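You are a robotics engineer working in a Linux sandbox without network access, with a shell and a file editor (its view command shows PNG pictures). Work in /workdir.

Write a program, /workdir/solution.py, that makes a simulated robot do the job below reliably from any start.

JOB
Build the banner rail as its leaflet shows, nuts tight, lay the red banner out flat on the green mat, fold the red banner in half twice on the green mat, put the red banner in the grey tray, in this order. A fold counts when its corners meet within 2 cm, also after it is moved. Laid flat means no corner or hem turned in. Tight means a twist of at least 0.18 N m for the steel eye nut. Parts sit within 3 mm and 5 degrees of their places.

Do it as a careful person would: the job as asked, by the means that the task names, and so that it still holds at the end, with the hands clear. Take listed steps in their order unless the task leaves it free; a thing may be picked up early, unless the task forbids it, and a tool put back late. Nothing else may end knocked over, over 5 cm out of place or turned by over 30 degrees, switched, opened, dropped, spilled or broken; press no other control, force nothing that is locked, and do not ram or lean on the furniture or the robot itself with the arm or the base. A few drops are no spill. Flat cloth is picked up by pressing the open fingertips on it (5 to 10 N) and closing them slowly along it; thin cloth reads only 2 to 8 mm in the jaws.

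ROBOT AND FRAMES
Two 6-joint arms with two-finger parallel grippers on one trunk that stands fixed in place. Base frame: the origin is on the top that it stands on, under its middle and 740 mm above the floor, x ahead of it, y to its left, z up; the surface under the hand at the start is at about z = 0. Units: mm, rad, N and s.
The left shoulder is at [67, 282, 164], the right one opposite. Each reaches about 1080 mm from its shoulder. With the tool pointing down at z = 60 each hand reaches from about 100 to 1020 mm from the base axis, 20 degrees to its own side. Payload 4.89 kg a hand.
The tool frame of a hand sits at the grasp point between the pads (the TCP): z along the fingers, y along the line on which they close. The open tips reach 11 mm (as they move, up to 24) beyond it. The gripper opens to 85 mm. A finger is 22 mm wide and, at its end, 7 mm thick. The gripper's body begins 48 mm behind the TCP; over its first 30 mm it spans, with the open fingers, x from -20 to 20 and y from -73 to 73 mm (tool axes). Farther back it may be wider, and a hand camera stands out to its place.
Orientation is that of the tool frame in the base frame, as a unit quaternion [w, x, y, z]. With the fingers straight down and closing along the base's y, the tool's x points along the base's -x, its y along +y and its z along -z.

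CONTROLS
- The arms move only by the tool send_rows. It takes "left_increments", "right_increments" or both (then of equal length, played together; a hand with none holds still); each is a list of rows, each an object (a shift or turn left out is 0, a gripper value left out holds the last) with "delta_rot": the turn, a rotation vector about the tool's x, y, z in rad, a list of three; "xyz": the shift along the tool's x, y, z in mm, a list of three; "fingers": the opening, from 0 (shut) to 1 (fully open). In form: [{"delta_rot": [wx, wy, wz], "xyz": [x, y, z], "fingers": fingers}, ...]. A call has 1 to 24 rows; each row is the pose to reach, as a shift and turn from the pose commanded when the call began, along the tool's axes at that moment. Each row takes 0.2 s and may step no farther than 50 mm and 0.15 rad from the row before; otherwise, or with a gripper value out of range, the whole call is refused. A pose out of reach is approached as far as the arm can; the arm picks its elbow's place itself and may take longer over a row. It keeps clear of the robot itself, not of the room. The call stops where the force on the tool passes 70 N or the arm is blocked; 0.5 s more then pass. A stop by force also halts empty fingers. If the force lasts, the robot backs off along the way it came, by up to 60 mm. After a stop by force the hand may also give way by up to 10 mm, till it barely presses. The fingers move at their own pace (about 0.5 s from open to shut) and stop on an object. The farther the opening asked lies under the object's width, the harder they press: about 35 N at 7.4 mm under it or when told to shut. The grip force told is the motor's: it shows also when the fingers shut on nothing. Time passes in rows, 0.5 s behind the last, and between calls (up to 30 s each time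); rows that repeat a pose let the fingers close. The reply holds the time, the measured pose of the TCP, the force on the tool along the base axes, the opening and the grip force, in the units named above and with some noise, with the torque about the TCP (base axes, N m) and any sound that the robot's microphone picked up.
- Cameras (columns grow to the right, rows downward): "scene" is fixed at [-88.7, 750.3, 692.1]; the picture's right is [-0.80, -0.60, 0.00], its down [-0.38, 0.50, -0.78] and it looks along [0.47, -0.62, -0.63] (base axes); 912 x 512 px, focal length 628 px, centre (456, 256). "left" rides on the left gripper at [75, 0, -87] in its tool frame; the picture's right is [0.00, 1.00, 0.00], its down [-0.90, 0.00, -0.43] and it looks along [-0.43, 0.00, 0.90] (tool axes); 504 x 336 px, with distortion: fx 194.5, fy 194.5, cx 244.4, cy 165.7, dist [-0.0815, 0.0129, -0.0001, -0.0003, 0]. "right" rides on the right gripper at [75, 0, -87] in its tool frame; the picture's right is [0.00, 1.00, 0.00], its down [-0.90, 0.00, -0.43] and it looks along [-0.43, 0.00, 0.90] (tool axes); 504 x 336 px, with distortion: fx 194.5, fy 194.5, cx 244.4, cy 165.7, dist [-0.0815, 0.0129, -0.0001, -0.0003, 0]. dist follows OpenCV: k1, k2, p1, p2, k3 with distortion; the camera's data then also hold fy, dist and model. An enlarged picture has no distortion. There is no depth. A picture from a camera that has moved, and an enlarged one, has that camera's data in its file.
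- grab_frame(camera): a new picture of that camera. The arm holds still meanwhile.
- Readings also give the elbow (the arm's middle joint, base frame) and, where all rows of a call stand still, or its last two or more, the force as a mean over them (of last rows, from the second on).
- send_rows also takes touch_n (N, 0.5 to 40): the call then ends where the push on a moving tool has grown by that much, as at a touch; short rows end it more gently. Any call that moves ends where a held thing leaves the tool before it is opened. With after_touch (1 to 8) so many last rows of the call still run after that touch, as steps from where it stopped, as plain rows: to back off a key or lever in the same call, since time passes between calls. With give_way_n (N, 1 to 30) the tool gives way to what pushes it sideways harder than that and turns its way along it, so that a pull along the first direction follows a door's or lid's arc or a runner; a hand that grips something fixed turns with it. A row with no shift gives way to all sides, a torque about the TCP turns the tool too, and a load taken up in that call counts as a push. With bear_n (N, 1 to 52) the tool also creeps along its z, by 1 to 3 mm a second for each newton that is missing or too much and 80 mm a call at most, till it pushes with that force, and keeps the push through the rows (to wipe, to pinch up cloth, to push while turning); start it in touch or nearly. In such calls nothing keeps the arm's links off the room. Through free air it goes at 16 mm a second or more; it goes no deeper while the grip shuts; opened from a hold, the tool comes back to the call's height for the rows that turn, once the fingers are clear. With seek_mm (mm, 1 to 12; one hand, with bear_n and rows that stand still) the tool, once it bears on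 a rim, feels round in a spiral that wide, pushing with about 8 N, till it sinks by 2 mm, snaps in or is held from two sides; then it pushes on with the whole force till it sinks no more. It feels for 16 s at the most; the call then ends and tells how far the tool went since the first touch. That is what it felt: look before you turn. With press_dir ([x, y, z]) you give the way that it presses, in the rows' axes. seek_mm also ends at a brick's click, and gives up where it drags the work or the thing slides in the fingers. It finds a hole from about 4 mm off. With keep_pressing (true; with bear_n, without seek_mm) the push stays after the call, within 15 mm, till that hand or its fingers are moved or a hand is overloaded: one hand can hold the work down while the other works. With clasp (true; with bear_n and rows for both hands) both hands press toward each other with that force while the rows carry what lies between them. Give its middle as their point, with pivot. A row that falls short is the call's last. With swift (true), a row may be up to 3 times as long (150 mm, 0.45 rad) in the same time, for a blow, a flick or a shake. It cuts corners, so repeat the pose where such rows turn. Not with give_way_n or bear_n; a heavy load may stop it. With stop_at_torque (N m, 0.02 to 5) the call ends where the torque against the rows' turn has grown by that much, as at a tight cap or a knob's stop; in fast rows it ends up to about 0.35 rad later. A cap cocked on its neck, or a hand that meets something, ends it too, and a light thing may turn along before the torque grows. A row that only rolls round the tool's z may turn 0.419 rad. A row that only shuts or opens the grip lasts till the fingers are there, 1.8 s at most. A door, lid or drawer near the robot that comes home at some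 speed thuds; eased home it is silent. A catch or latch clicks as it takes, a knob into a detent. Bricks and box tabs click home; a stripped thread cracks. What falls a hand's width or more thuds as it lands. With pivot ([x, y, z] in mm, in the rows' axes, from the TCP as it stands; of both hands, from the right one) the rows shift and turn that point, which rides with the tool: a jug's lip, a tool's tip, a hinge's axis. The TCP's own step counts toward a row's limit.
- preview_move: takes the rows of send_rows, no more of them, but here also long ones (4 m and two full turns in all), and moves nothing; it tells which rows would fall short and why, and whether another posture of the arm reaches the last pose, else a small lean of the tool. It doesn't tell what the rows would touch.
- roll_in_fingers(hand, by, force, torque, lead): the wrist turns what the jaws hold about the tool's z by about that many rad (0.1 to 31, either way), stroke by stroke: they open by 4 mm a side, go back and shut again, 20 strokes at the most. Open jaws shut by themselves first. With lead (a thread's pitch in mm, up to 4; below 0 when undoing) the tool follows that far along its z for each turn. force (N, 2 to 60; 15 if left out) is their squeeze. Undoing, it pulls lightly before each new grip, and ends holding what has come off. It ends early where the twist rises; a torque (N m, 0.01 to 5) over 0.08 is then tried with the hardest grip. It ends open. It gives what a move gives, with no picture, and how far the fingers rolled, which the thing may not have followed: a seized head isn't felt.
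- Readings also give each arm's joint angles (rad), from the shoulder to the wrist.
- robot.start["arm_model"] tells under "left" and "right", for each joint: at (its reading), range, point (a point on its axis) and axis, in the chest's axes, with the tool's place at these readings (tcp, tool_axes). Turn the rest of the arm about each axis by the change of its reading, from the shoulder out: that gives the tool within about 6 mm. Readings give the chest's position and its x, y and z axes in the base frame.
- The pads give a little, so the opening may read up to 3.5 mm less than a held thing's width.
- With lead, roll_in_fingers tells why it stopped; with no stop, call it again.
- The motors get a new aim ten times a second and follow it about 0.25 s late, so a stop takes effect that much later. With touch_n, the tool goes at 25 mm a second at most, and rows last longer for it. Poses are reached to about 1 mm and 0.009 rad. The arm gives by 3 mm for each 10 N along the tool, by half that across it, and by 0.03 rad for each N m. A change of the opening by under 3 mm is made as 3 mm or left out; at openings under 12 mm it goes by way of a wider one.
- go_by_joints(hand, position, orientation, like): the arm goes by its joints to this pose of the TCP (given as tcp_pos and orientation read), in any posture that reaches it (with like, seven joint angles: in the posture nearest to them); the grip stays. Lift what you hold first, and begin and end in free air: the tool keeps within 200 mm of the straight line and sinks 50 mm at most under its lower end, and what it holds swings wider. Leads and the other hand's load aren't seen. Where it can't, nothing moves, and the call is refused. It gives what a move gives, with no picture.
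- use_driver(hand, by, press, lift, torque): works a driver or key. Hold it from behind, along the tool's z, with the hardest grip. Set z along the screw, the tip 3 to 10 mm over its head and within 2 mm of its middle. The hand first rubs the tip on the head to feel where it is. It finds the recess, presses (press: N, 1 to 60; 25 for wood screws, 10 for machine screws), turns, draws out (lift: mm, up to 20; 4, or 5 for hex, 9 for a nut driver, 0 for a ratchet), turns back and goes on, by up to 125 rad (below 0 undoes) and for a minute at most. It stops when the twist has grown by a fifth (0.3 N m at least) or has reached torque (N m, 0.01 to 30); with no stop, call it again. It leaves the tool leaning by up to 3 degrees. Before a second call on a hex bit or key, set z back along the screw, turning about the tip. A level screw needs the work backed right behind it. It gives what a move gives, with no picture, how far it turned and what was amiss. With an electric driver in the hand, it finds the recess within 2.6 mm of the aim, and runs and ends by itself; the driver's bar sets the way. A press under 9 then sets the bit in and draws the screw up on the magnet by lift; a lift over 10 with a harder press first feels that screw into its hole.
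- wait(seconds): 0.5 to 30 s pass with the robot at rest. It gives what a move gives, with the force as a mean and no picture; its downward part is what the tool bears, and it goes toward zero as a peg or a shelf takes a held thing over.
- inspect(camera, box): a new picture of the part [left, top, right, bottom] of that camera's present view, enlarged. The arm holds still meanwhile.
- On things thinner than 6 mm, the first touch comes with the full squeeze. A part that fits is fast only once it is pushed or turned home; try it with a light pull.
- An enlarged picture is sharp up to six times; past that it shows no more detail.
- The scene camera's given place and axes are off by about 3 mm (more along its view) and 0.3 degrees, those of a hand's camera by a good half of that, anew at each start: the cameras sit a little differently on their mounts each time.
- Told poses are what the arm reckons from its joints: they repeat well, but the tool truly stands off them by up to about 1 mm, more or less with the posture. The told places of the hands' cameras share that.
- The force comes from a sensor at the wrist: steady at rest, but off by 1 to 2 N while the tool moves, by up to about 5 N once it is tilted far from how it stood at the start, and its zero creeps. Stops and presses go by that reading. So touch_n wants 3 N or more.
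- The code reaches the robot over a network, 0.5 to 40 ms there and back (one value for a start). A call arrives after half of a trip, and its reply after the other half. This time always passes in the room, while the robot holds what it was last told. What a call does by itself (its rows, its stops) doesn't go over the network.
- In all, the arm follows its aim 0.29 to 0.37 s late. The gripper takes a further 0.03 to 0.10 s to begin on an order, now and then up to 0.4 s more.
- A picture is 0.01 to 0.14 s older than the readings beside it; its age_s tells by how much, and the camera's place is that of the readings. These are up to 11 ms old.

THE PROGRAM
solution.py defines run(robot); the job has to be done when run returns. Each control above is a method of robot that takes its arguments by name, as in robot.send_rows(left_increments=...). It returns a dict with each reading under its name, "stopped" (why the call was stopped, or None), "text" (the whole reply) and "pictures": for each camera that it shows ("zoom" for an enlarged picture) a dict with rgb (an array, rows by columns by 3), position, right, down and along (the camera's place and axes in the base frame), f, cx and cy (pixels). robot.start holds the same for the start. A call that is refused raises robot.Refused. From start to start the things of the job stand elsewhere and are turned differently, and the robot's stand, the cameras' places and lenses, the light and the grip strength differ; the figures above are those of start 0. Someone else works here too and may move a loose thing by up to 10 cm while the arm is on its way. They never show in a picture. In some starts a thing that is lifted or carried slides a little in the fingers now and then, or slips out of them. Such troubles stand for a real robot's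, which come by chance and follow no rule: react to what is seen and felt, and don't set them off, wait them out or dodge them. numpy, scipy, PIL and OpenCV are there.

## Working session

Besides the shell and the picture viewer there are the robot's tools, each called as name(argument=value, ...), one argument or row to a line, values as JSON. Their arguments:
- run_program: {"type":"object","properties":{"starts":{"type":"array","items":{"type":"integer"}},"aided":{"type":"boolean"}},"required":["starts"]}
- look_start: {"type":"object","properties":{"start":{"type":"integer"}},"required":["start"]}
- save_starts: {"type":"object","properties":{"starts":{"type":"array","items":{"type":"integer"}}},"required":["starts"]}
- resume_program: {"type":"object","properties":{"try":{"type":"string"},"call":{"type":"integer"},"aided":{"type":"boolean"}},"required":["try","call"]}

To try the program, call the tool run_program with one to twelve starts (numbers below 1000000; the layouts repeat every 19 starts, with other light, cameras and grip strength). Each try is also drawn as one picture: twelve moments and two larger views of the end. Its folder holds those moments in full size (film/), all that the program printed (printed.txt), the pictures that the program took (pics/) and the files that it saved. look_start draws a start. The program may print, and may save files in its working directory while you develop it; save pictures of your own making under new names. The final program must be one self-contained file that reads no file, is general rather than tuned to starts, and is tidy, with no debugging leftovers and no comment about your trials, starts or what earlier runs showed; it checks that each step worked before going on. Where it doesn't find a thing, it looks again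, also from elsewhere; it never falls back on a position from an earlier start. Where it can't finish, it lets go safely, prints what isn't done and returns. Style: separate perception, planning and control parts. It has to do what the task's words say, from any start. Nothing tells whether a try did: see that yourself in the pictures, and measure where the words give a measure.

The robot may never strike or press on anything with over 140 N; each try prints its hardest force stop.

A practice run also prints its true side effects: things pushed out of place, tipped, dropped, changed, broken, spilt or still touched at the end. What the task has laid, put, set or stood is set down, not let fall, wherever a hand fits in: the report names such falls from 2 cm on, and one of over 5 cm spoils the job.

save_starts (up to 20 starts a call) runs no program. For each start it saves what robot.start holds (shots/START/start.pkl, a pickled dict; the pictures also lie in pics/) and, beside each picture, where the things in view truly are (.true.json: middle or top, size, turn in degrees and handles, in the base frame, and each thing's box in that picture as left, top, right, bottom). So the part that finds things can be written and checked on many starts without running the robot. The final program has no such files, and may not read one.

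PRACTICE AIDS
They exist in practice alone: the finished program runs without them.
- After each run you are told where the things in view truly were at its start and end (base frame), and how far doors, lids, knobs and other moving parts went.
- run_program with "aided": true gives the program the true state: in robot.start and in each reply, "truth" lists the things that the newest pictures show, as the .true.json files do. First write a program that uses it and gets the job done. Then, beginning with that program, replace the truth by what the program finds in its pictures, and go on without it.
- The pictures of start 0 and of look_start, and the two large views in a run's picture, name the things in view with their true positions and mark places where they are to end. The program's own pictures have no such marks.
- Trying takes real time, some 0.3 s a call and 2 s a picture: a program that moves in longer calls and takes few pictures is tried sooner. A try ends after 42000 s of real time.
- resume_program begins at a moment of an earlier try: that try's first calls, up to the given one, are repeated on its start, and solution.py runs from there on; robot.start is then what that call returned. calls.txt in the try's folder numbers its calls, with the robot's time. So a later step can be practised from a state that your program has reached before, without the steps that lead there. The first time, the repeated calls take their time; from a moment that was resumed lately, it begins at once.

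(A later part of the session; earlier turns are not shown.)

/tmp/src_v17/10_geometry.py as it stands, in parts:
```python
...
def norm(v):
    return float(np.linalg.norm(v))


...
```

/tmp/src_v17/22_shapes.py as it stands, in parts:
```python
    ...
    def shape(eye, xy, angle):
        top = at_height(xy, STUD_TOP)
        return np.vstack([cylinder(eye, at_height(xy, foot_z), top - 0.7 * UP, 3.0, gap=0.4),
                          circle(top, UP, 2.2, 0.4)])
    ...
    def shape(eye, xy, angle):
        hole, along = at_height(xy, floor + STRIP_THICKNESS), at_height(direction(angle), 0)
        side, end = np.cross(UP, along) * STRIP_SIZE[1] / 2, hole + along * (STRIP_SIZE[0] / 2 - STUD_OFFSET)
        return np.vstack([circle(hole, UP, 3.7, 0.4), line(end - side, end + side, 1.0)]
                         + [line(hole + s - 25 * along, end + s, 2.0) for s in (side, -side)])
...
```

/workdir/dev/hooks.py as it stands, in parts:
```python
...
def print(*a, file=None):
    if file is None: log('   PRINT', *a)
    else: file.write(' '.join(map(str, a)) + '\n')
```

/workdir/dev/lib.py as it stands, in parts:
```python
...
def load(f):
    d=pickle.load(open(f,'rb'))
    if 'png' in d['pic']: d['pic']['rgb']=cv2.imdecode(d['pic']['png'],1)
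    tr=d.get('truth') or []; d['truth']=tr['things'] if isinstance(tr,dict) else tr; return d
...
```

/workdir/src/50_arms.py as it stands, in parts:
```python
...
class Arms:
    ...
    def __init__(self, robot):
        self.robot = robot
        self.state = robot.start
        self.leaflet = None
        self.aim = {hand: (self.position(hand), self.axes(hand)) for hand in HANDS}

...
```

run_program(
  starts=[2048,2049,2050,2051,2052,2053,2054,2055,2056,2057,2058,2059],
)

```text
start 2048: the program ran to its end; ended at 717 s after 483 calls; force stops 0; side effects: none; picture: runs/111_start2048/film.png
truly, at the start (base frame, mm): black clamp strip middle [300.0, 311.0, 5.0], turned 4.0 degrees; white nylon spacer middle [300.0, 430.0, 5.0], turned 51.0 degrees; white nylon spacer middle [260.0, 397.0, 5.0], turned -105.0 degrees; steel eye nut middle [381.0, 442.0, 8.0], turned -59.0 degrees; steel eye nut middle [477.0, 400.0, 8.0], turned 154.0 degrees; red banner middle [340.0, -57.0, 23.0], its own corners [[254.0, -171.0, 4.0], [360.0, -141.0, 4.0], [504.0, -59.0, 4.0], [342.0, 12.0, 29.0]], 24% lying open; green mat top [372.0, -100.0, 3.0], turned -90.0 degrees; grey tray top [465.0, -527.0, 4.0], turned -78.0 degrees; banner rail leaflet middle [644.0, 200.0, 133.0], turned -90.0 degrees
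truly, at the end (base frame, mm): black clamp strip middle [371.0, 236.0, 28.0], turned 0.0 degrees; white nylon spacer middle [486.0, 236.0, 38.0], turned -3.0 degrees; white nylon spacer middle [257.0, 236.0, 38.0], turned -159.0 degrees; steel eye nut middle [256.0, 236.0, 63.0], turned -2.0 degrees; steel eye nut middle [486.0, 235.0, 63.0], turned -1.0 degrees; red banner middle [495.0, -522.0, 9.0], its own corners [[611.0, -559.0, 9.0], [610.0, -559.0, 5.0], [612.0, -557.0, 6.0], [607.0, -563.0, 7.0]], 26% lying open; green mat top [372.0, -100.0, 3.0], turned -90.0 degrees; grey tray top [465.0, -527.0, 4.0], turned -78.0 degrees; banner rail middle [371.0, 236.0, 29.0], turned 0.0 degrees; grey tray middle [465.0, -527.0, 18.0], turned -78.0 degrees; banner rail leaflet middle [644.0, 200.0, 133.0], turned -90.0 degrees
trying again: a move was cut short: stopped in row 4 (right hand): the held thing left the tool; the commanded pose is now the measured one
trying again: a move was cut short: stopped in row 7 (right hand): the held thing left the tool; the commanded pose is now the measured one
trying again: a move was cut short: stopped in row 5 (right hand): the held thing left the tool; the commanded pose is now the measured one
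trying again: the lying nut is no longer where it was seen
trying again: the lying nut is no longer where it was seen
trying again: the lying nut is no longer where it was seen
trying again: the lying nut is no longer where it was seen
trying again: the lying nut is no longer where it was seen
trying again: the lying nut is no longer where it was seen
done: the rail is built and the banner lies folded in the tray

start 2049: the program ran to its end; ended at 634 s after 377 calls; force stops 0; side effects: none; picture: runs/111_start2049/film.png
truly, at the start (base frame, mm): black clamp strip middle [372.0, 307.0, 5.0], turned 0.0 degrees; white nylon spacer middle [173.0, 244.0, 5.0], turned -60.0 degrees; white nylon spacer middle [538.0, 456.0, 5.0], turned -4.0 degrees; steel eye nut middle [388.0, 450.0, 8.0], turned 37.0 degrees; steel eye nut middle [263.0, 356.0, 8.0], turned 108.0 degrees; red banner middle [349.0, -110.0, 24.0], its own corners [[230.0, -148.0, 4.0], [325.0, -173.0, 4.0], [469.0, -217.0, 4.0], [399.0, -54.0, 20.0]], 23% lying open; green mat top [372.0, -100.0, 3.0], turned -90.0 degrees; grey tray top [461.0, -540.0, 4.0], turned -93.0 degrees; banner rail leaflet middle [644.0, 200.0, 133.0], turned -90.0 degrees; banner rail middle [372.0, 235.0, 29.0], turned 0.0 degrees
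truly, at the end (base frame, mm): black clamp strip middle [372.0, 236.0, 28.0], turned 0.0 degrees; white nylon spacer middle [487.0, 235.0, 38.0], turned -173.0 degrees; steel eye nut middle [487.0, 235.0, 63.0], turned 3.0 degrees; steel eye nut middle [257.0, 236.0, 63.0], turned 1.0 degrees; red banner middle [491.0, -540.0, 9.0], its own corners [[588.0, -613.0, 9.0], [587.0, -615.0, 5.0], [588.0, -615.0, 7.0], [581.0, -616.0, 9.0]], 26% lying open; green mat top [372.0, -100.0, 3.0], turned -90.0 degrees; grey tray top [461.0, -540.0, 4.0], turned -93.0 degrees; banner rail middle [372.0, 236.0, 29.0], turned 0.0 degrees; grey tray middle [461.0, -540.0, 18.0], turned -93.0 degrees; banner rail leaflet middle [647.0, 194.0, 133.0], turned -91.0 degrees
trying again: the fingers missed the flat spacer
trying again: the flat spacer is no longer where it was seen
done: the rail is built and the banner lies folded in the tray

start 2050: the program ran to its end; ended at 635 s after 409 calls; force stops 0; side effects: none; picture: runs/111_start2050/film.png
truly, at the start (base frame, mm): black clamp strip middle [303.0, 340.0, 5.0], turned 4.0 degrees; white nylon spacer middle [214.0, 421.0, 5.0], turned 60.0 degrees; white nylon spacer middle [422.0, 392.0, 5.0], turned 169.0 degrees; steel eye nut middle [490.0, 322.0, 8.0], turned 15.0 degrees; steel eye nut middle [407.0, 451.0, 8.0], turned 106.0 degrees; red banner middle [354.0, -109.0, 25.0], its own corners [[235.0, -165.0, 4.0], [343.0, -169.0, 5.0], [484.0, -204.0, 4.0], [401.0, -43.0, 16.0]], 25% lying open; green mat top [372.0, -100.0, 3.0], turned -90.0 degrees; grey tray top [475.0, -522.0, 4.0], turned -70.0 degrees; banner rail leaflet middle [644.0, 200.0, 133.0], turned -90.0 degrees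; banner rail middle [372.0, 235.0, 29.0], turned 0.0 degrees
truly, at the end (base frame, mm): black clamp strip middle [371.0, 235.0, 28.0], turned 0.0 degrees; white nylon spacer middle [487.0, 235.0, 38.0], turned -144.0 degrees; white nylon spacer middle [256.0, 235.0, 38.0], turned 106.0 degrees; steel eye nut middle [256.0, 236.0, 63.0], turned 1.0 degrees; steel eye nut middle [486.0, 235.0, 63.0], turned 0.0 degrees; red banner middle [505.0, -516.0, 9.0], its own corners [[624.0, -530.0, 10.0], [624.0, -533.0, 5.0], [626.0, -533.0, 8.0], [623.0, -538.0, 9.0]], 26% lying open; green mat top [372.0, -100.0, 3.0], turned -90.0 degrees; grey tray top [475.0, -522.0, 4.0], turned -70.0 degrees; banner rail middle [372.0, 236.0, 29.0], turned 0.0 degrees; grey tray middle [475.0, -522.0, 18.0], turned -70.0 degrees; banner rail leaflet middle [644.0, 200.0, 133.0], turned -90.0 degrees
trying again: the fingers missed the flat spacer
trying again: the flat spacer is no longer where it was seen
done: the rail is built and the banner lies folded in the tray

start 2051: the program ran to its end; ended at 1230 s after 697 calls; force stops 0; side effects: none; picture: runs/111_start2051/film.png
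truly, at the start (base frame, mm): black clamp strip middle [372.0, 307.0, 5.0], turned 0.0 degrees; white nylon spacer middle [449.0, 355.0, 5.0], turned -151.0 degrees; steel eye nut middle [250.0, 361.0, 8.0], turned -32.0 degrees; steel eye nut middle [279.0, 450.0, 8.0], turned 72.0 degrees; red banner middle [447.0, -120.0, 23.0], its own corners [[352.0, -218.0, 4.0], [455.0, -202.0, 4.0], [529.0, -165.0, 4.0], [427.0, 10.0, 4.0]], 28% lying open; green mat top [372.0, -100.0, 3.0], turned -90.0 degrees; grey tray top [329.0, -503.0, 4.0], turned -95.0 degrees; banner rail leaflet middle [644.0, 200.0, 133.0], turned -90.0 degrees; banner rail middle [372.0, 235.0, 29.0], turned 0.0 degrees
truly, at the end (base frame, mm): black clamp strip middle [372.0, 235.0, 28.0], turned 0.0 degrees; white nylon spacer middle [487.0, 235.0, 38.0], turned 158.0 degrees; steel eye nut middle [486.0, 235.0, 63.0], turned 0.0 degrees; red banner middle [360.0, -507.0, 9.0], its own corners [[459.0, -575.0, 12.0], [458.0, -580.0, 8.0], [459.0, -578.0, 9.0], [445.0, -581.0, 21.0]], 26% lying open; green mat top [372.0, -100.0, 3.0], turned -90.0 degrees; grey tray top [329.0, -503.0, 4.0], turned -95.0 degrees; banner rail middle [372.0, 235.0, 29.0], turned 0.0 degrees; grey tray middle [329.0, -503.0, 18.0], turned -95.0 degrees; banner rail leaflet middle [644.0, 200.0, 133.0], turned -90.0 degrees
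trying again: the fingers did not get the banner
done: the rail is built and the banner lies folded in the tray

start 2052: the program ran to its end; ended at 578 s after 343 calls; force stops 0; side effects: none; picture: runs/111_start2052/film.png
truly, at the start (base frame, mm): black clamp strip middle [348.0, 297.0, 5.0], turned 1.0 degrees; white nylon spacer middle [121.0, 293.0, 5.0], turned 81.0 degrees; white nylon spacer middle [368.0, 423.0, 5.0], turned 15.0 degrees; steel eye nut middle [274.0, 437.0, 8.0], turned 161.0 degrees; steel eye nut middle [389.0, 364.0, 8.0], turned 29.0 degrees; red banner middle [347.0, -36.0, 23.0], its own corners [[218.0, -102.0, 4.0], [331.0, -54.0, 4.0], [498.0, -105.0, 4.0], [369.0, 24.0, 39.0]], 24% lying open; green mat top [372.0, -100.0, 3.0], turned -90.0 degrees; banner rail leaflet middle [644.0, 200.0, 133.0], turned -90.0 degrees
truly, at the end (base frame, mm): black clamp strip middle [372.0, 236.0, 28.0], turned 0.0 degrees; white nylon spacer middle [487.0, 235.0, 38.0], turned -46.0 degrees; steel eye nut middle [487.0, 235.0, 63.0], turned -1.0 degrees; steel eye nut middle [257.0, 236.0, 63.0], turned 0.0 degrees; red banner middle [353.0, -542.0, 9.0], its own corners [[450.0, -618.0, 10.0], [447.0, -618.0, 5.0], [448.0, -620.0, 7.0], [444.0, -622.0, 9.0]], 26% lying open; green mat top [372.0, -100.0, 3.0], turned -90.0 degrees; grey tray top [327.0, -535.0, 4.0], turned -103.0 degrees; banner rail middle [372.0, 235.0, 29.0], turned 0.0 degrees; grey tray middle [327.0, -535.0, 18.0], turned -103.0 degrees; banner rail leaflet middle [644.0, 200.0, 133.0], turned -90.0 degrees
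trying again: the fingers missed the standing nut
trying again: the standing nut is no longer where it was seen
done: the rail is built and the banner lies folded in the tray

start 2053: the program ran to its end; ended at 614 s after 378 calls; force stops 0; side effects: none; picture: runs/111_start2053/film.png
truly, at the start (base frame, mm): black clamp strip middle [274.0, 326.0, 5.0], turned 2.0 degrees; white nylon spacer middle [481.0, 351.0, 5.0], turned 51.0 degrees; white nylon spacer middle [385.0, 391.0, 5.0], turned -67.0 degrees; steel eye nut middle [201.0, 441.0, 8.0], turned -91.0 degrees; steel eye nut middle [267.0, 393.0, 8.0], turned -107.0 degrees; red banner middle [366.0, -69.0, 24.0], its own corners [[283.0, -182.0, 4.0], [388.0, -138.0, 4.0], [530.0, -93.0, 4.0], [363.0, -4.0, 37.0]], 23% lying open; green mat top [372.0, -100.0, 3.0], turned -90.0 degrees; grey tray top [387.0, -535.0, 4.0], turned -96.0 degrees; banner rail leaflet middle [648.0, 215.0, 133.0], turned -91.0 degrees; banner rail middle [372.0, 235.0, 29.0], turned 0.0 degrees
truly, at the end (base frame, mm): black clamp strip middle [372.0, 235.0, 28.0], turned 0.0 degrees; white nylon spacer middle [257.0, 236.0, 38.0], turned -1.0 degrees; white nylon spacer middle [487.0, 235.0, 38.0], turned -124.0 degrees; steel eye nut middle [486.0, 235.0, 63.0], turned -3.0 degrees; steel eye nut middle [256.0, 236.0, 63.0], turned -3.0 degrees; red banner middle [416.0, -541.0, 9.0], its own corners [[515.0, -605.0, 13.0], [524.0, -599.0, 5.0], [521.0, -609.0, 7.0], [514.0, -607.0, 9.0]], 26% lying open; green mat top [372.0, -100.0, 3.0], turned -90.0 degrees; grey tray top [387.0, -535.0, 4.0], turned -96.0 degrees; banner rail middle [371.0, 235.0, 29.0], turned 0.0 degrees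; grey tray middle [387.0, -535.0, 18.0], turned -96.0 degrees; banner rail leaflet middle [648.0, 215.0, 133.0], turned -91.0 degrees
trying again: the fingers missed the strip
done: the rail is built and the banner lies folded in the tray

start 2054: the program ran to its end; ended at 660 s after 399 calls; force stops 0; side effects: none; picture: runs/111_start2054/film.png
truly, at the start (base frame, mm): black clamp strip middle [368.0, 299.0, 5.0], turned -2.0 degrees; white nylon spacer middle [593.0, 460.0, 5.0], turned 127.0 degrees; white nylon spacer middle [242.0, 399.0, 5.0], turned -10.0 degrees; steel eye nut middle [485.0, 400.0, 8.0], turned 90.0 degrees; steel eye nut middle [328.0, 450.0, 8.0], turned 117.0 degrees; red banner middle [361.0, -112.0, 27.0], its own corners [[287.0, -202.0, 4.0], [369.0, -169.0, 4.0], [480.0, -174.0, 7.0], [373.0, -75.0, 52.0]], 21% lying open; green mat top [372.0, -100.0, 3.0], turned -90.0 degrees; grey tray top [452.0, -519.0, 4.0], turned -91.0 degrees; banner rail middle [372.0, 235.0, 29.0], turned 0.0 degrees; banner rail leaflet middle [644.0, 200.0, 133.0], turned -90.0 degrees
truly, at the end (base frame, mm): black clamp strip middle [372.0, 236.0, 28.0], turned 0.0 degrees; white nylon spacer middle [487.0, 235.0, 38.0], turned -38.0 degrees; white nylon spacer middle [258.0, 236.0, 38.0], turned 176.0 degrees; steel eye nut middle [257.0, 236.0, 63.0], turned -1.0 degrees; steel eye nut middle [487.0, 235.0, 63.0], turned -1.0 degrees; red banner middle [478.0, -522.0, 8.0], its own corners [[591.0, -565.0, 13.0], [588.0, -571.0, 5.0], [591.0, -576.0, 6.0], [587.0, -577.0, 8.0]], 26% lying open; green mat top [372.0, -100.0, 3.0], turned -90.0 degrees; grey tray top [452.0, -519.0, 4.0], turned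 -91.0 degrees; banner rail middle [372.0, 236.0, 29.0], turned 0.0 degrees; grey tray middle [452.0, -519.0, 18.0], turned -91.0 degrees; banner rail leaflet middle [644.0, 200.0, 133.0], turned -90.0 degrees
done: the rail is built and the banner lies folded in the tray

start 2055: the program ran to its end; ended at 582 s after 335 calls; force stops 0; side effects: none; picture: runs/111_start2055/film.png
truly, at the start (base frame, mm): black clamp strip middle [281.0, 273.0, 5.0], turned -8.0 degrees; white nylon spacer middle [319.0, 386.0, 5.0], turned -124.0 degrees; white nylon spacer middle [304.0, 342.0, 5.0], turned -88.0 degrees; steel eye nut middle [383.0, 407.0, 8.0], turned 104.0 degrees; steel eye nut middle [250.0, 381.0, 8.0], turned 20.0 degrees; red banner middle [312.0, -154.0, 25.0], its own corners [[256.0, -279.0, 4.0], [343.0, -218.0, 4.0], [473.0, -159.0, 4.0], [303.0, -81.0, 16.0]], 25% lying open; grey tray top [424.0, -589.0, 4.0], turned -95.0 degrees; banner rail leaflet middle [599.0, 197.0, 133.0], turned -90.0 degrees
truly, at the end (base frame, mm): black clamp strip middle [322.0, 185.0, 28.0], turned 0.0 degrees; white nylon spacer middle [437.0, 185.0, 38.0], turned 172.0 degrees; steel eye nut middle [437.0, 185.0, 63.0], turned -1.0 degrees; steel eye nut middle [207.0, 184.0, 63.0], turned 4.0 degrees; red banner middle [451.0, -590.0, 9.0], its own corners [[556.0, -653.0, 11.0], [554.0, -650.0, 7.0], [555.0, -653.0, 9.0], [552.0, -656.0, 10.0]], 26% lying open; green mat top [322.0, -150.0, 3.0], turned -90.0 degrees; grey tray top [424.0, -589.0, 4.0], turned -95.0 degrees; banner rail middle [322.0, 185.0, 29.0], turned 0.0 degrees; grey tray middle [424.0, -589.0, 18.0], turned -95.0 degrees; banner rail leaflet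 middle [599.0, 197.0, 133.0], turned -90.0 degrees
done: the rail is built and the banner lies folded in the tray

start 2056: the program ran to its end; ended at 537 s after 323 calls; force stops 0; side effects: none; picture: runs/111_start2056/film.png
truly, at the start (base frame, mm): black clamp strip middle [284.0, 264.0, 5.0], turned 1.0 degrees; white nylon spacer middle [188.0, 314.0, 5.0], turned 52.0 degrees; white nylon spacer middle [377.0, 425.0, 5.0], turned -130.0 degrees; steel eye nut middle [263.0, 392.0, 8.0], turned 166.0 degrees; steel eye nut middle [450.0, 377.0, 8.0], turned 155.0 degrees; red banner middle [323.0, -114.0, 22.0], its own corners [[215.0, -198.0, 4.0], [311.0, -188.0, 4.0], [486.0, -181.0, 4.0], [342.0, -17.0, 4.0]], 33% lying open; green mat top [322.0, -150.0, 3.0], turned -90.0 degrees; grey tray top [346.0, -604.0, 4.0], turned -77.0 degrees; banner rail leaflet middle [600.0, 178.0, 133.0], turned -91.0 degrees; banner rail middle [322.0, 185.0, 29.0], turned 0.0 degrees
truly, at the end (base frame, mm): black clamp strip middle [322.0, 185.0, 28.0], turned 0.0 degrees; white nylon spacer middle [437.0, 185.0, 38.0], turned 178.0 degrees; steel eye nut middle [437.0, 185.0, 63.0], turned -2.0 degrees; steel eye nut middle [207.0, 185.0, 63.0], turned 2.0 degrees; red banner middle [375.0, -598.0, 8.0], its own corners [[490.0, -626.0, 12.0], [492.0, -629.0, 5.0], [494.0, -631.0, 7.0], [488.0, -638.0, 7.0]], 26% lying open; green mat top [322.0, -150.0, 3.0], turned -90.0 degrees; grey tray top [346.0, -604.0, 4.0], turned -77.0 degrees; banner rail middle [322.0, 185.0, 29.0], turned 0.0 degrees; grey tray middle [346.0, -604.0, 18.0], turned -77.0 degrees; banner rail leaflet middle [600.0, 178.0, 133.0], turned -91.0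 degrees
trying again: the left hand did not get where it was sent
done: the rail is built and the banner lies folded in the tray

start 2057: the program ran to its end; ended at 857 s after 508 calls; force stops 0; side effects: none; picture: runs/111_start2057/film.png
truly, at the start (base frame, mm): black clamp strip middle [384.0, 306.0, 5.0], turned 0.0 degrees; white nylon spacer middle [284.0, 445.0, 5.0], turned 137.0 degrees; white nylon spacer middle [442.0, 401.0, 5.0], turned 87.0 degrees; steel eye nut middle [171.0, 362.0, 8.0], turned -104.0 degrees; steel eye nut middle [281.0, 382.0, 8.0], turned -63.0 degrees; red banner middle [353.0, -125.0, 26.0], its own corners [[233.0, -179.0, 4.0], [344.0, -186.0, 4.0], [462.0, -229.0, 18.0], [304.0, -120.0, 53.0]], 21% lying open; green mat top [372.0, -100.0, 3.0], turned -90.0 degrees; grey tray top [332.0, -533.0, 4.0], turned -93.0 degrees; banner rail leaflet middle [648.0, 210.0, 133.0], turned -90.0 degrees; banner rail middle [372.0, 235.0, 29.0], turned 0.0 degrees
truly, at the end (base frame, mm): black clamp strip middle [373.0, 236.0, 28.0], turned 0.0 degrees; white nylon spacer middle [488.0, 236.0, 38.0], turned 72.0 degrees; white nylon spacer middle [258.0, 236.0, 38.0], turned 30.0 degrees; steel eye nut middle [487.0, 235.0, 63.0], turned -4.0 degrees; steel eye nut middle [257.0, 236.0, 63.0], turned 4.0 degrees; red banner middle [360.0, -541.0, 9.0], its own corners [[471.0, -594.0, 7.0], [465.0, -600.0, 6.0], [470.0, -595.0, 8.0], [470.0, -593.0, 5.0]], 26% lying open; green mat top [372.0, -100.0, 3.0], turned -90.0 degrees; grey tray top [332.0, -533.0, 4.0], turned -93.0 degrees; banner rail middle [372.0, 236.0, 29.0], turned 0.0 degrees; grey tray middle [332.0, -533.0, 18.0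], turned -93.0 degrees; banner rail leaflet middle [648.0, 210.0, 133.0], turned -90.0 degrees
done: the rail is built and the banner lies folded in the tray

start 2058: the program ran to its end; ended at 829 s after 596 calls; force stops 0; side effects: none; picture: runs/111_start2058/film.png
truly, at the start (base frame, mm): black clamp strip middle [307.0, 479.0, 5.0], turned 5.0 degrees; white nylon spacer middle [198.0, 357.0, 5.0], turned -131.0 degrees; white nylon spacer middle [392.0, 359.0, 5.0], turned -49.0 degrees; steel eye nut middle [495.0, 335.0, 8.0], turned 146.0 degrees; steel eye nut middle [453.0, 406.0, 8.0], turned 52.0 degrees; red banner middle [347.0, -101.0, 27.0], its own corners [[226.0, -152.0, 4.0], [336.0, -159.0, 4.0], [480.0, -197.0, 12.0], [363.0, -36.0, 52.0]], 23% lying open; green mat top [372.0, -50.0, 3.0], turned -90.0 degrees
truly, at the end (base frame, mm): black clamp strip middle [372.0, 285.0, 28.0], turned -180.0 degrees; white nylon spacer middle [487.0, 285.0, 38.0], turned 67.0 degrees; white nylon spacer middle [257.0, 284.0, 38.0], turned -114.0 degrees; steel eye nut middle [257.0, 284.0, 63.0], turned -4.0 degrees; steel eye nut middle [487.0, 285.0, 63.0], turned -180.0 degrees; red banner middle [337.0, -481.0, 9.0], its own corners [[443.0, -541.0, 10.0], [438.0, -553.0, 5.0], [439.0, -546.0, 7.0], [431.0, -552.0, 10.0]], 26% lying open; green mat top [372.0, -50.0, 3.0], turned -90.0 degrees; grey tray top [317.0, -473.0, 4.0], turned -102.0 degrees; banner rail middle [372.0, 285.0, 29.0], turned 0.0 degrees; grey tray middle [317.0, -473.0, 18.0], turned -102.0 degrees; banner rail leaflet middle [654.0, 245.0, 133.0], turned -90.0 degrees
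trying again: the strip's holes were not seen
trying again: the strip's holes were not seen
trying again: the strip's holes were not seen
trying again: the strip is no longer where it was seen
trying again: the strip's holes were not seen
trying again: the strip's holes were not seen
trying again: the strip's holes were not seen
trying again: the strip is no longer where it was seen
trying again: the standing nut slipped
trying again: a move was cut short: stopped in row 12 (right hand): the held thing left the tool; the commanded pose is now the measured one
done: the rail is built and the banner lies folded in the tray

start 2059: the program ran to its end; ended at 670 s after 402 calls; force stops 0; side effects: none; picture: runs/111_start2059/film.png
truly, at the start (base frame, mm): black clamp strip middle [291.0, 327.0, 5.0], turned -10.0 degrees; white nylon spacer middle [506.0, 321.0, 5.0], turned -42.0 degrees; white nylon spacer middle [386.0, 446.0, 5.0], turned -62.0 degrees; steel eye nut middle [317.0, 457.0, 8.0], turned -10.0 degrees; steel eye nut middle [453.0, 474.0, 8.0], turned 43.0 degrees; red banner middle [330.0, -58.0, 24.0], its own corners [[265.0, -158.0, 4.0], [351.0, -159.0, 4.0], [498.0, -65.0, 10.0], [323.0, 27.0, 30.0]], 23% lying open; green mat top [372.0, -100.0, 3.0], turned -90.0 degrees; grey tray top [389.0, -511.0, 4.0], turned -88.0 degrees; banner rail leaflet middle [644.0, 200.0, 133.0], turned -90.0 degrees
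truly, at the end (base frame, mm): black clamp strip middle [373.0, 235.0, 28.0], turned 0.0 degrees; white nylon spacer middle [257.0, 236.0, 38.0], turned -90.0 degrees; white nylon spacer middle [487.0, 236.0, 38.0], turned -107.0 degrees; steel eye nut middle [257.0, 236.0, 63.0], turned -1.0 degrees; steel eye nut middle [487.0, 235.0, 63.0], turned -2.0 degrees; red banner middle [418.0, -512.0, 9.0], its own corners [[528.0, -569.0, 6.0], [520.0, -575.0, 6.0], [528.0, -566.0, 12.0], [528.0, -560.0, 5.0]], 26% lying open; green mat top [372.0, -100.0, 3.0], turned -90.0 degrees; grey tray top [389.0, -511.0, 4.0], turned -88.0 degrees; banner rail middle [372.0, 235.0, 29.0], turned 0.0 degrees; grey tray middle [389.0, -511.0, 18.0], turned -88.0 degrees; banner rail leaflet middle [646.0, 202.0, 133.0], turned -90.0 degrees
done: the rail is built and the banner lies folded in the tray
```

```bash
cd /workdir && python - <<'E'
import numpy as np, itertools
C={2048:[[611,-559,9],[610,-559,5],[612,-557,6],[607,-563,7]],
2049:[[588,-613,9],[587,-615,5],[588,-615,7],[581,-616,9]],
2050:[[624,-530,10],[624,-533,5],[626,-533,8],[623,-538,9]],
2051:[[459,-575,12],[458,-580,8],[459,-578,9],[445,-581,21]],
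2052:[[450,-618,10],[447,-618,5],[448,-620,7],[444,-622,9]],
2053:[[515,-605,13],[524,-599,5],[521,-609,7],[514,-607,9]],
2054:[[591,-565,13],[588,-571,5],[591,-576,6],[587,-577,8]],
2055:[[556,-653,11],[554,-650,7],[555,-653,9],[552,-656,10]],
2056:[[490,-626,12],[492,-629,5],[494,-631,7],[488,-638,7]],
2057:[[471,-594,7],[465,-600,6],[470,-595,8],[470,-593,5]],
2058:[[443,-541,10],[438,-553,5],[439,-546,7],[431,-552,10]],
2059:[[528,-569,6],[520,-575,6],[528,-566,12],[528,-560,5]]}
for k,c in C.items():
    c=np.array(c,float); print(k, round(max(np.linalg.norm(a-b) for a,b in itertools.combinations(c,2)),1))
E
ls runs/111_start2051 runs/111_start2051/film; cat runs/111_start2051/printed.txt; grep -h "met something" runs/111_*/printed.txt
```

```text
2048 7.9
2049 7.6
2050 8.1
2051 18.7
2052 7.3
2053 13.5
2054 13.6
2055 7.0
2056 13.2
2057 8.7
2058 16.3
2059 17.0
runs/111_start2051:
calls.txt
film
film.png
pics
printed.txt
solution.py

runs/111_start2051/film:
00_0s.png
01_42s.png
02_90s.png
03_128s.png
04_190s.png
05_297s.png
06_415s.png
07_641s.png
08_755s.png
09_884s.png
10_1092s.png
11_1230s.png
trying again: the fingers did not get the banner
done: the rail is built and the banner lies folded in the tray
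```

View /workdir/runs/111_start2051/film.png

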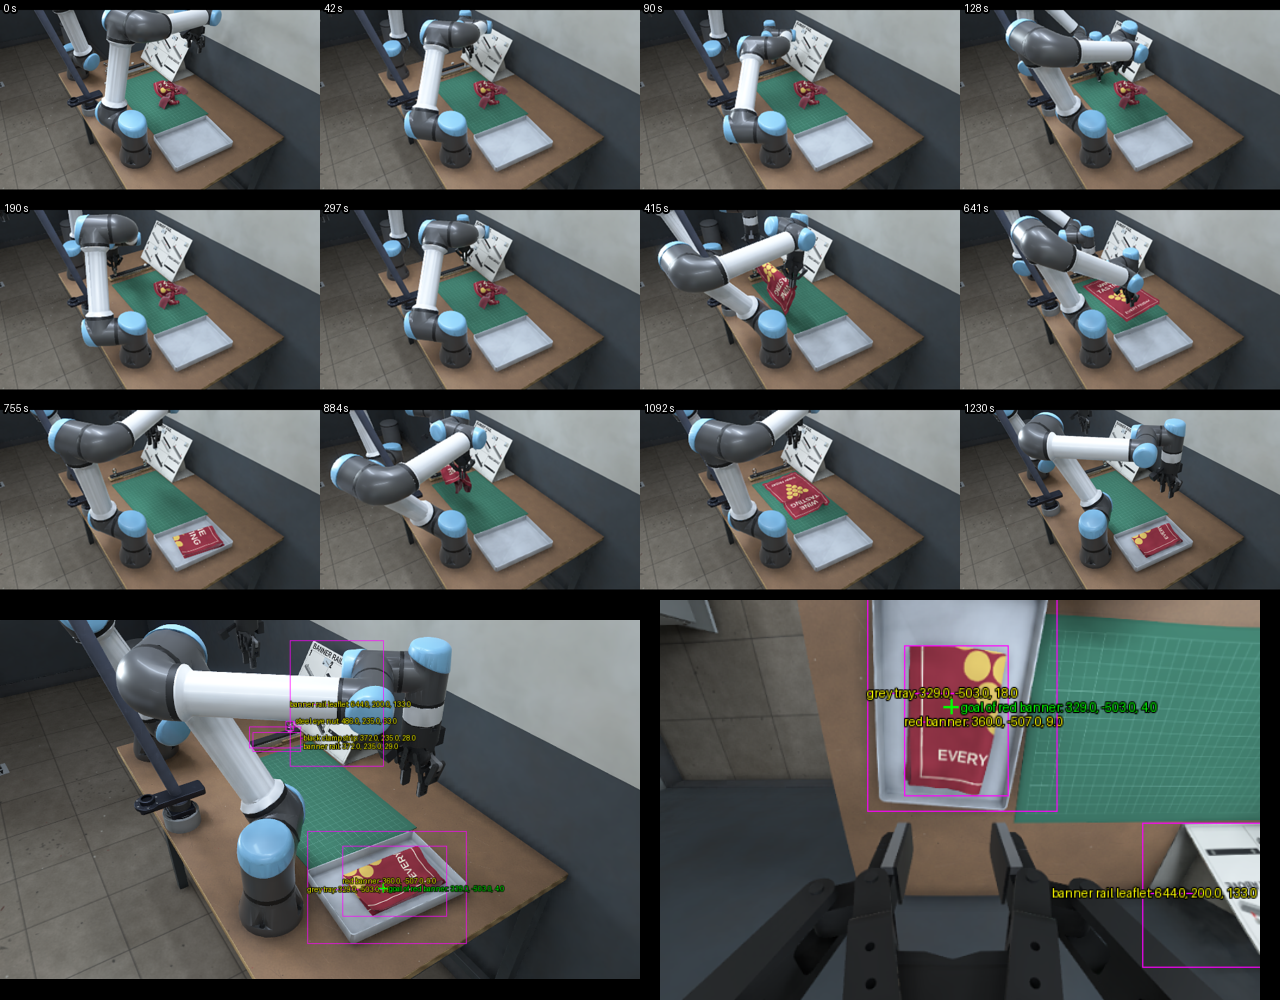

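```bash
cd /workdir && for s in 2049 2051 2052 2055 2056; do echo $s; ls runs/111_start$s/pics | grep -c png; grep -n -i roll_in runs/111_start$s/calls.txt | tail -2 | cut -c1-140; done; ls runs/111_start2051/pics | head -20; sed -n 1,12p runs/111_start2051/calls.txt | cut -c1-160; cat dev/pk.py
```

```text
2049
87
2051
158
2052
82
2055
72
2056
71
000_left.json
000_left.png
000_right.json
000_right.png
000_scene.json
000_scene.png
001_left.json
001_left.png
002_right.json
002_right.png
004_right.json
004_right.png
007_zoom.json
007_zoom.png
008_zoom.json
008_zoom.png
009_zoom.json
009_zoom.png
010_zoom.json
010_zoom.png
1 0.0 s grab_frame
2 0.1 s grab_frame
3 3.5 s send_rows
4 3.5 s grab_frame
5 5.3 s send_rows
6 5.3 s inspect
7 5.4 s inspect
8 5.4 s inspect
9 6.1 s inspect
10 7.2 s inspect
11 8.3 s inspect
12 9.5 s inspect
import sys,cv2,numpy as np,glob,os,pickle
def sheet(files,cols=3,scale=1.0,out='/workdir/view/a.png'):
    ims=[]
    for f in files:
        if f.endswith('.pkl'):
            d=pickle.load(open(f,'rb')); im=(cv2.imdecode(d['pic']['png'],1) if 'png' in d['pic'] else d['pic']['rgb'])[:,:,::-1].copy()
        else: im=cv2.imread(f)
        im=cv2.resize(im,(int(504*scale),int(504*scale*im.shape[0]/im.shape[1])),interpolation=cv2.INTER_AREA if scale<=1 else cv2.INTER_CUBIC)
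        tag=[p for p in f.split('/') if 'start' in p]
        cv2.putText(im,(tag[0].split('start')[1] if tag else '')+' '+os.path.basename(f)[:-4],(4,14),0,0.45,(0,255,255),1)
        ims.append(im)
    H=max(i.shape[0] for i in ims)
    ims=[np.pad(i,((0,H-i.shape[0]),(0,0),(0,0))) for i in ims]
    while len(ims)%cols: ims.append(ims[0]*0)
    cv2.imwrite(out,np.vstack([np.hstack(ims[i:i+cols]) for i in range(0,len(ims),cols)]))
if __name__=='__main__':
    sheet(sys.argv[3:],int(sys.argv[1]),float(sys.argv[2]))
```

```bash
cd /workdir && grep -n "class RailBuilder" -A175 src/60_rail.py | sed -n 1,60p; for s in 2051 2049; do awk '{print $4}' runs/111_start$s/calls.txt | sort | uniq -c; done
```

```text
293:class RailBuilder:
294-    """Puts the strip, the spacers and the eye nuts on the rail's studs, as the leaflet shows."""
295-
296-    def __init__(self, arms, eyes, scene, bench):
297-        self.arms, self.eyes, self.scene, self.bench = arms, eyes, scene, bench
298-        self.home, self.strip_tries = [], 0
299-
300-    def build(self):
301-        self.find_kit()
302-        self.bench.calibrate()
303-        self.achieve(self.fit_strip, self.has_strip, "the strip is not on the rail")
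304-        for index in range(2):
305-            self.achieve(lambda: self.fit_spacer(index), lambda: self.has_spacer(index), "a spacer is not on its stud")
306-        for index in range(2):
307-            self.achieve(lambda: self.fit_nut(index), lambda: len(self.scene.posts) > index, "an eye nut is not tight")
308-        if not self.seat_rail():
309-            print("the rail is built, but one end lies on the rim of its cradle")
310-
311-    def achieve(self, step, is_done, complaint):
312-        """Repeats a step until its result is seen."""
313-        for attempt in range(24):
314-            try:
315-                if attempt and is_done():
316-                    return
317-                step()
318-            except Mishap as mishap:
319-                print("trying again:", mishap)
320-                self.bench.recover()
321-        raise Failed(complaint)
322-
323-    def find_kit(self):
324-        if not self.bench.search(lambda: self.scene.rail and self.scene.strip, strip_is_loose=True):
325-            raise Failed("the rail and its strip were not both found")
326-
327-    def look_at_stud(self, xy, foot):
328-        """Where the bare stud near xy stands, and whether the strip is on it."""
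329-        view = self.bench.look_down(at_height(xy, STUD_TOP - 10), 32)
330-        seen = fit_outline(view, stud(foot), xy, 9, blur=0.6)
331-        if seen.score < 0.25:
332-            raise Mishap("a stud was not seen")
333-        light = max(shade_round(view, at_height(seen.xy + side * 22 * self.scene.rail.basis[0], STRIP_TOP), 4.0)[1]
334-                    for side in (-1, 1))
335-        return seen.xy, light < 0.28
336-
337-    def measure_rail(self, foot):
338-        """Measures both studs; tells whether the strip lies on them."""
339-        looks = [self.look_at_stud(self.scene.rail.point(s * STUD_OFFSET), foot) for s in (-1, 1)]
340-        span = looks[1][0] - looks[0][0]
341-        if abs(norm(span) - 2 * STUD_OFFSET) > 2:
342-            raise Mishap("the studs were not seen clearly")
343-        self.scene.studs = [look[0] for look in looks]
344-        self.home = self.home or list(self.scene.studs)
345-        self.scene.rail = Box(np.mean(self.scene.studs, 0), heading(span), RAIL_SIZE)
346-        return all(look[1] for look in looks)
347-
348-    def measure_strip(self):
349-        strip, holes = self.scene.strip, []
350-        for angle in (strip.angle, strip.angle + math.pi):
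351-            hole = at_height(strip.xy + STUD_OFFSET * direction(angle), strip.floor + STRIP_THICKNESS)
352-            view = self.bench.look_down(hole, 43)
     11 grab_frame
    144 inspect
     12 preview_move
    530 send_rows
      5 grab_frame
     79 inspect
     17 preview_move
    276 send_rows
```

```bash
cd /workdir && python - <<'E'
import json,glob,numpy as np,cv2,os
# for each try: crop round the near stud out of the latest pictures that see it from the side
studs={2049:(257,236),2051:(257,235),2052:(257,236),2055:(207,184),2056:(207,185)}
rows=[]
for s,xy in studs.items():
    c=[]
    for j in sorted(glob.glob(f'runs/111_start{s}/pics/*.json'), key=lambda p:int(os.path.basename(p).split('_')[0])):
        d=json.load(open(j)); 
        if s==2049 and not c and j.endswith('000_left.json'): print(d.keys())
        P=np.array([*xy,45.])-np.array(d['position']); z=P@d['along']
        if z<=0: continue
        u=d['cx']+d['f']*(P@d['right'])/z; v=d['cy']+d['f']*(P@d['down'])/z
        im=cv2.imread(j[:-5]+'.png'); r=int(45*d['f']/z)
        if r<u<im.shape[1]-r and r<v<im.shape[0]-r:
            crop=cv2.resize(im[int(v)-r:int(v)+r,int(u)-r:int(u)+r],(200,200),interpolation=cv2.INTER_CUBIC)
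            cv2.putText(crop,f'{s} {os.path.basename(j)[:-5]}',(2,12),0,0.4,(0,255,255),1)
            c.append((r,crop))
    print(s,len(c))
    pick=[x[1] for x in c[-6:]]
    while len(pick)<6: pick.append(pick[0]*0)
    rows.append(np.hstack(pick))
cv2.imwrite('view/a.png',np.vstack(rows))
E
```

```text
dict_keys(['position', 'right', 'down', 'along', 'f', 'cx', 'cy', 'fy', 'dist', 'model', 'age_s'])
2049 4
2051 8
2052 4
2055 4
2056 4
```

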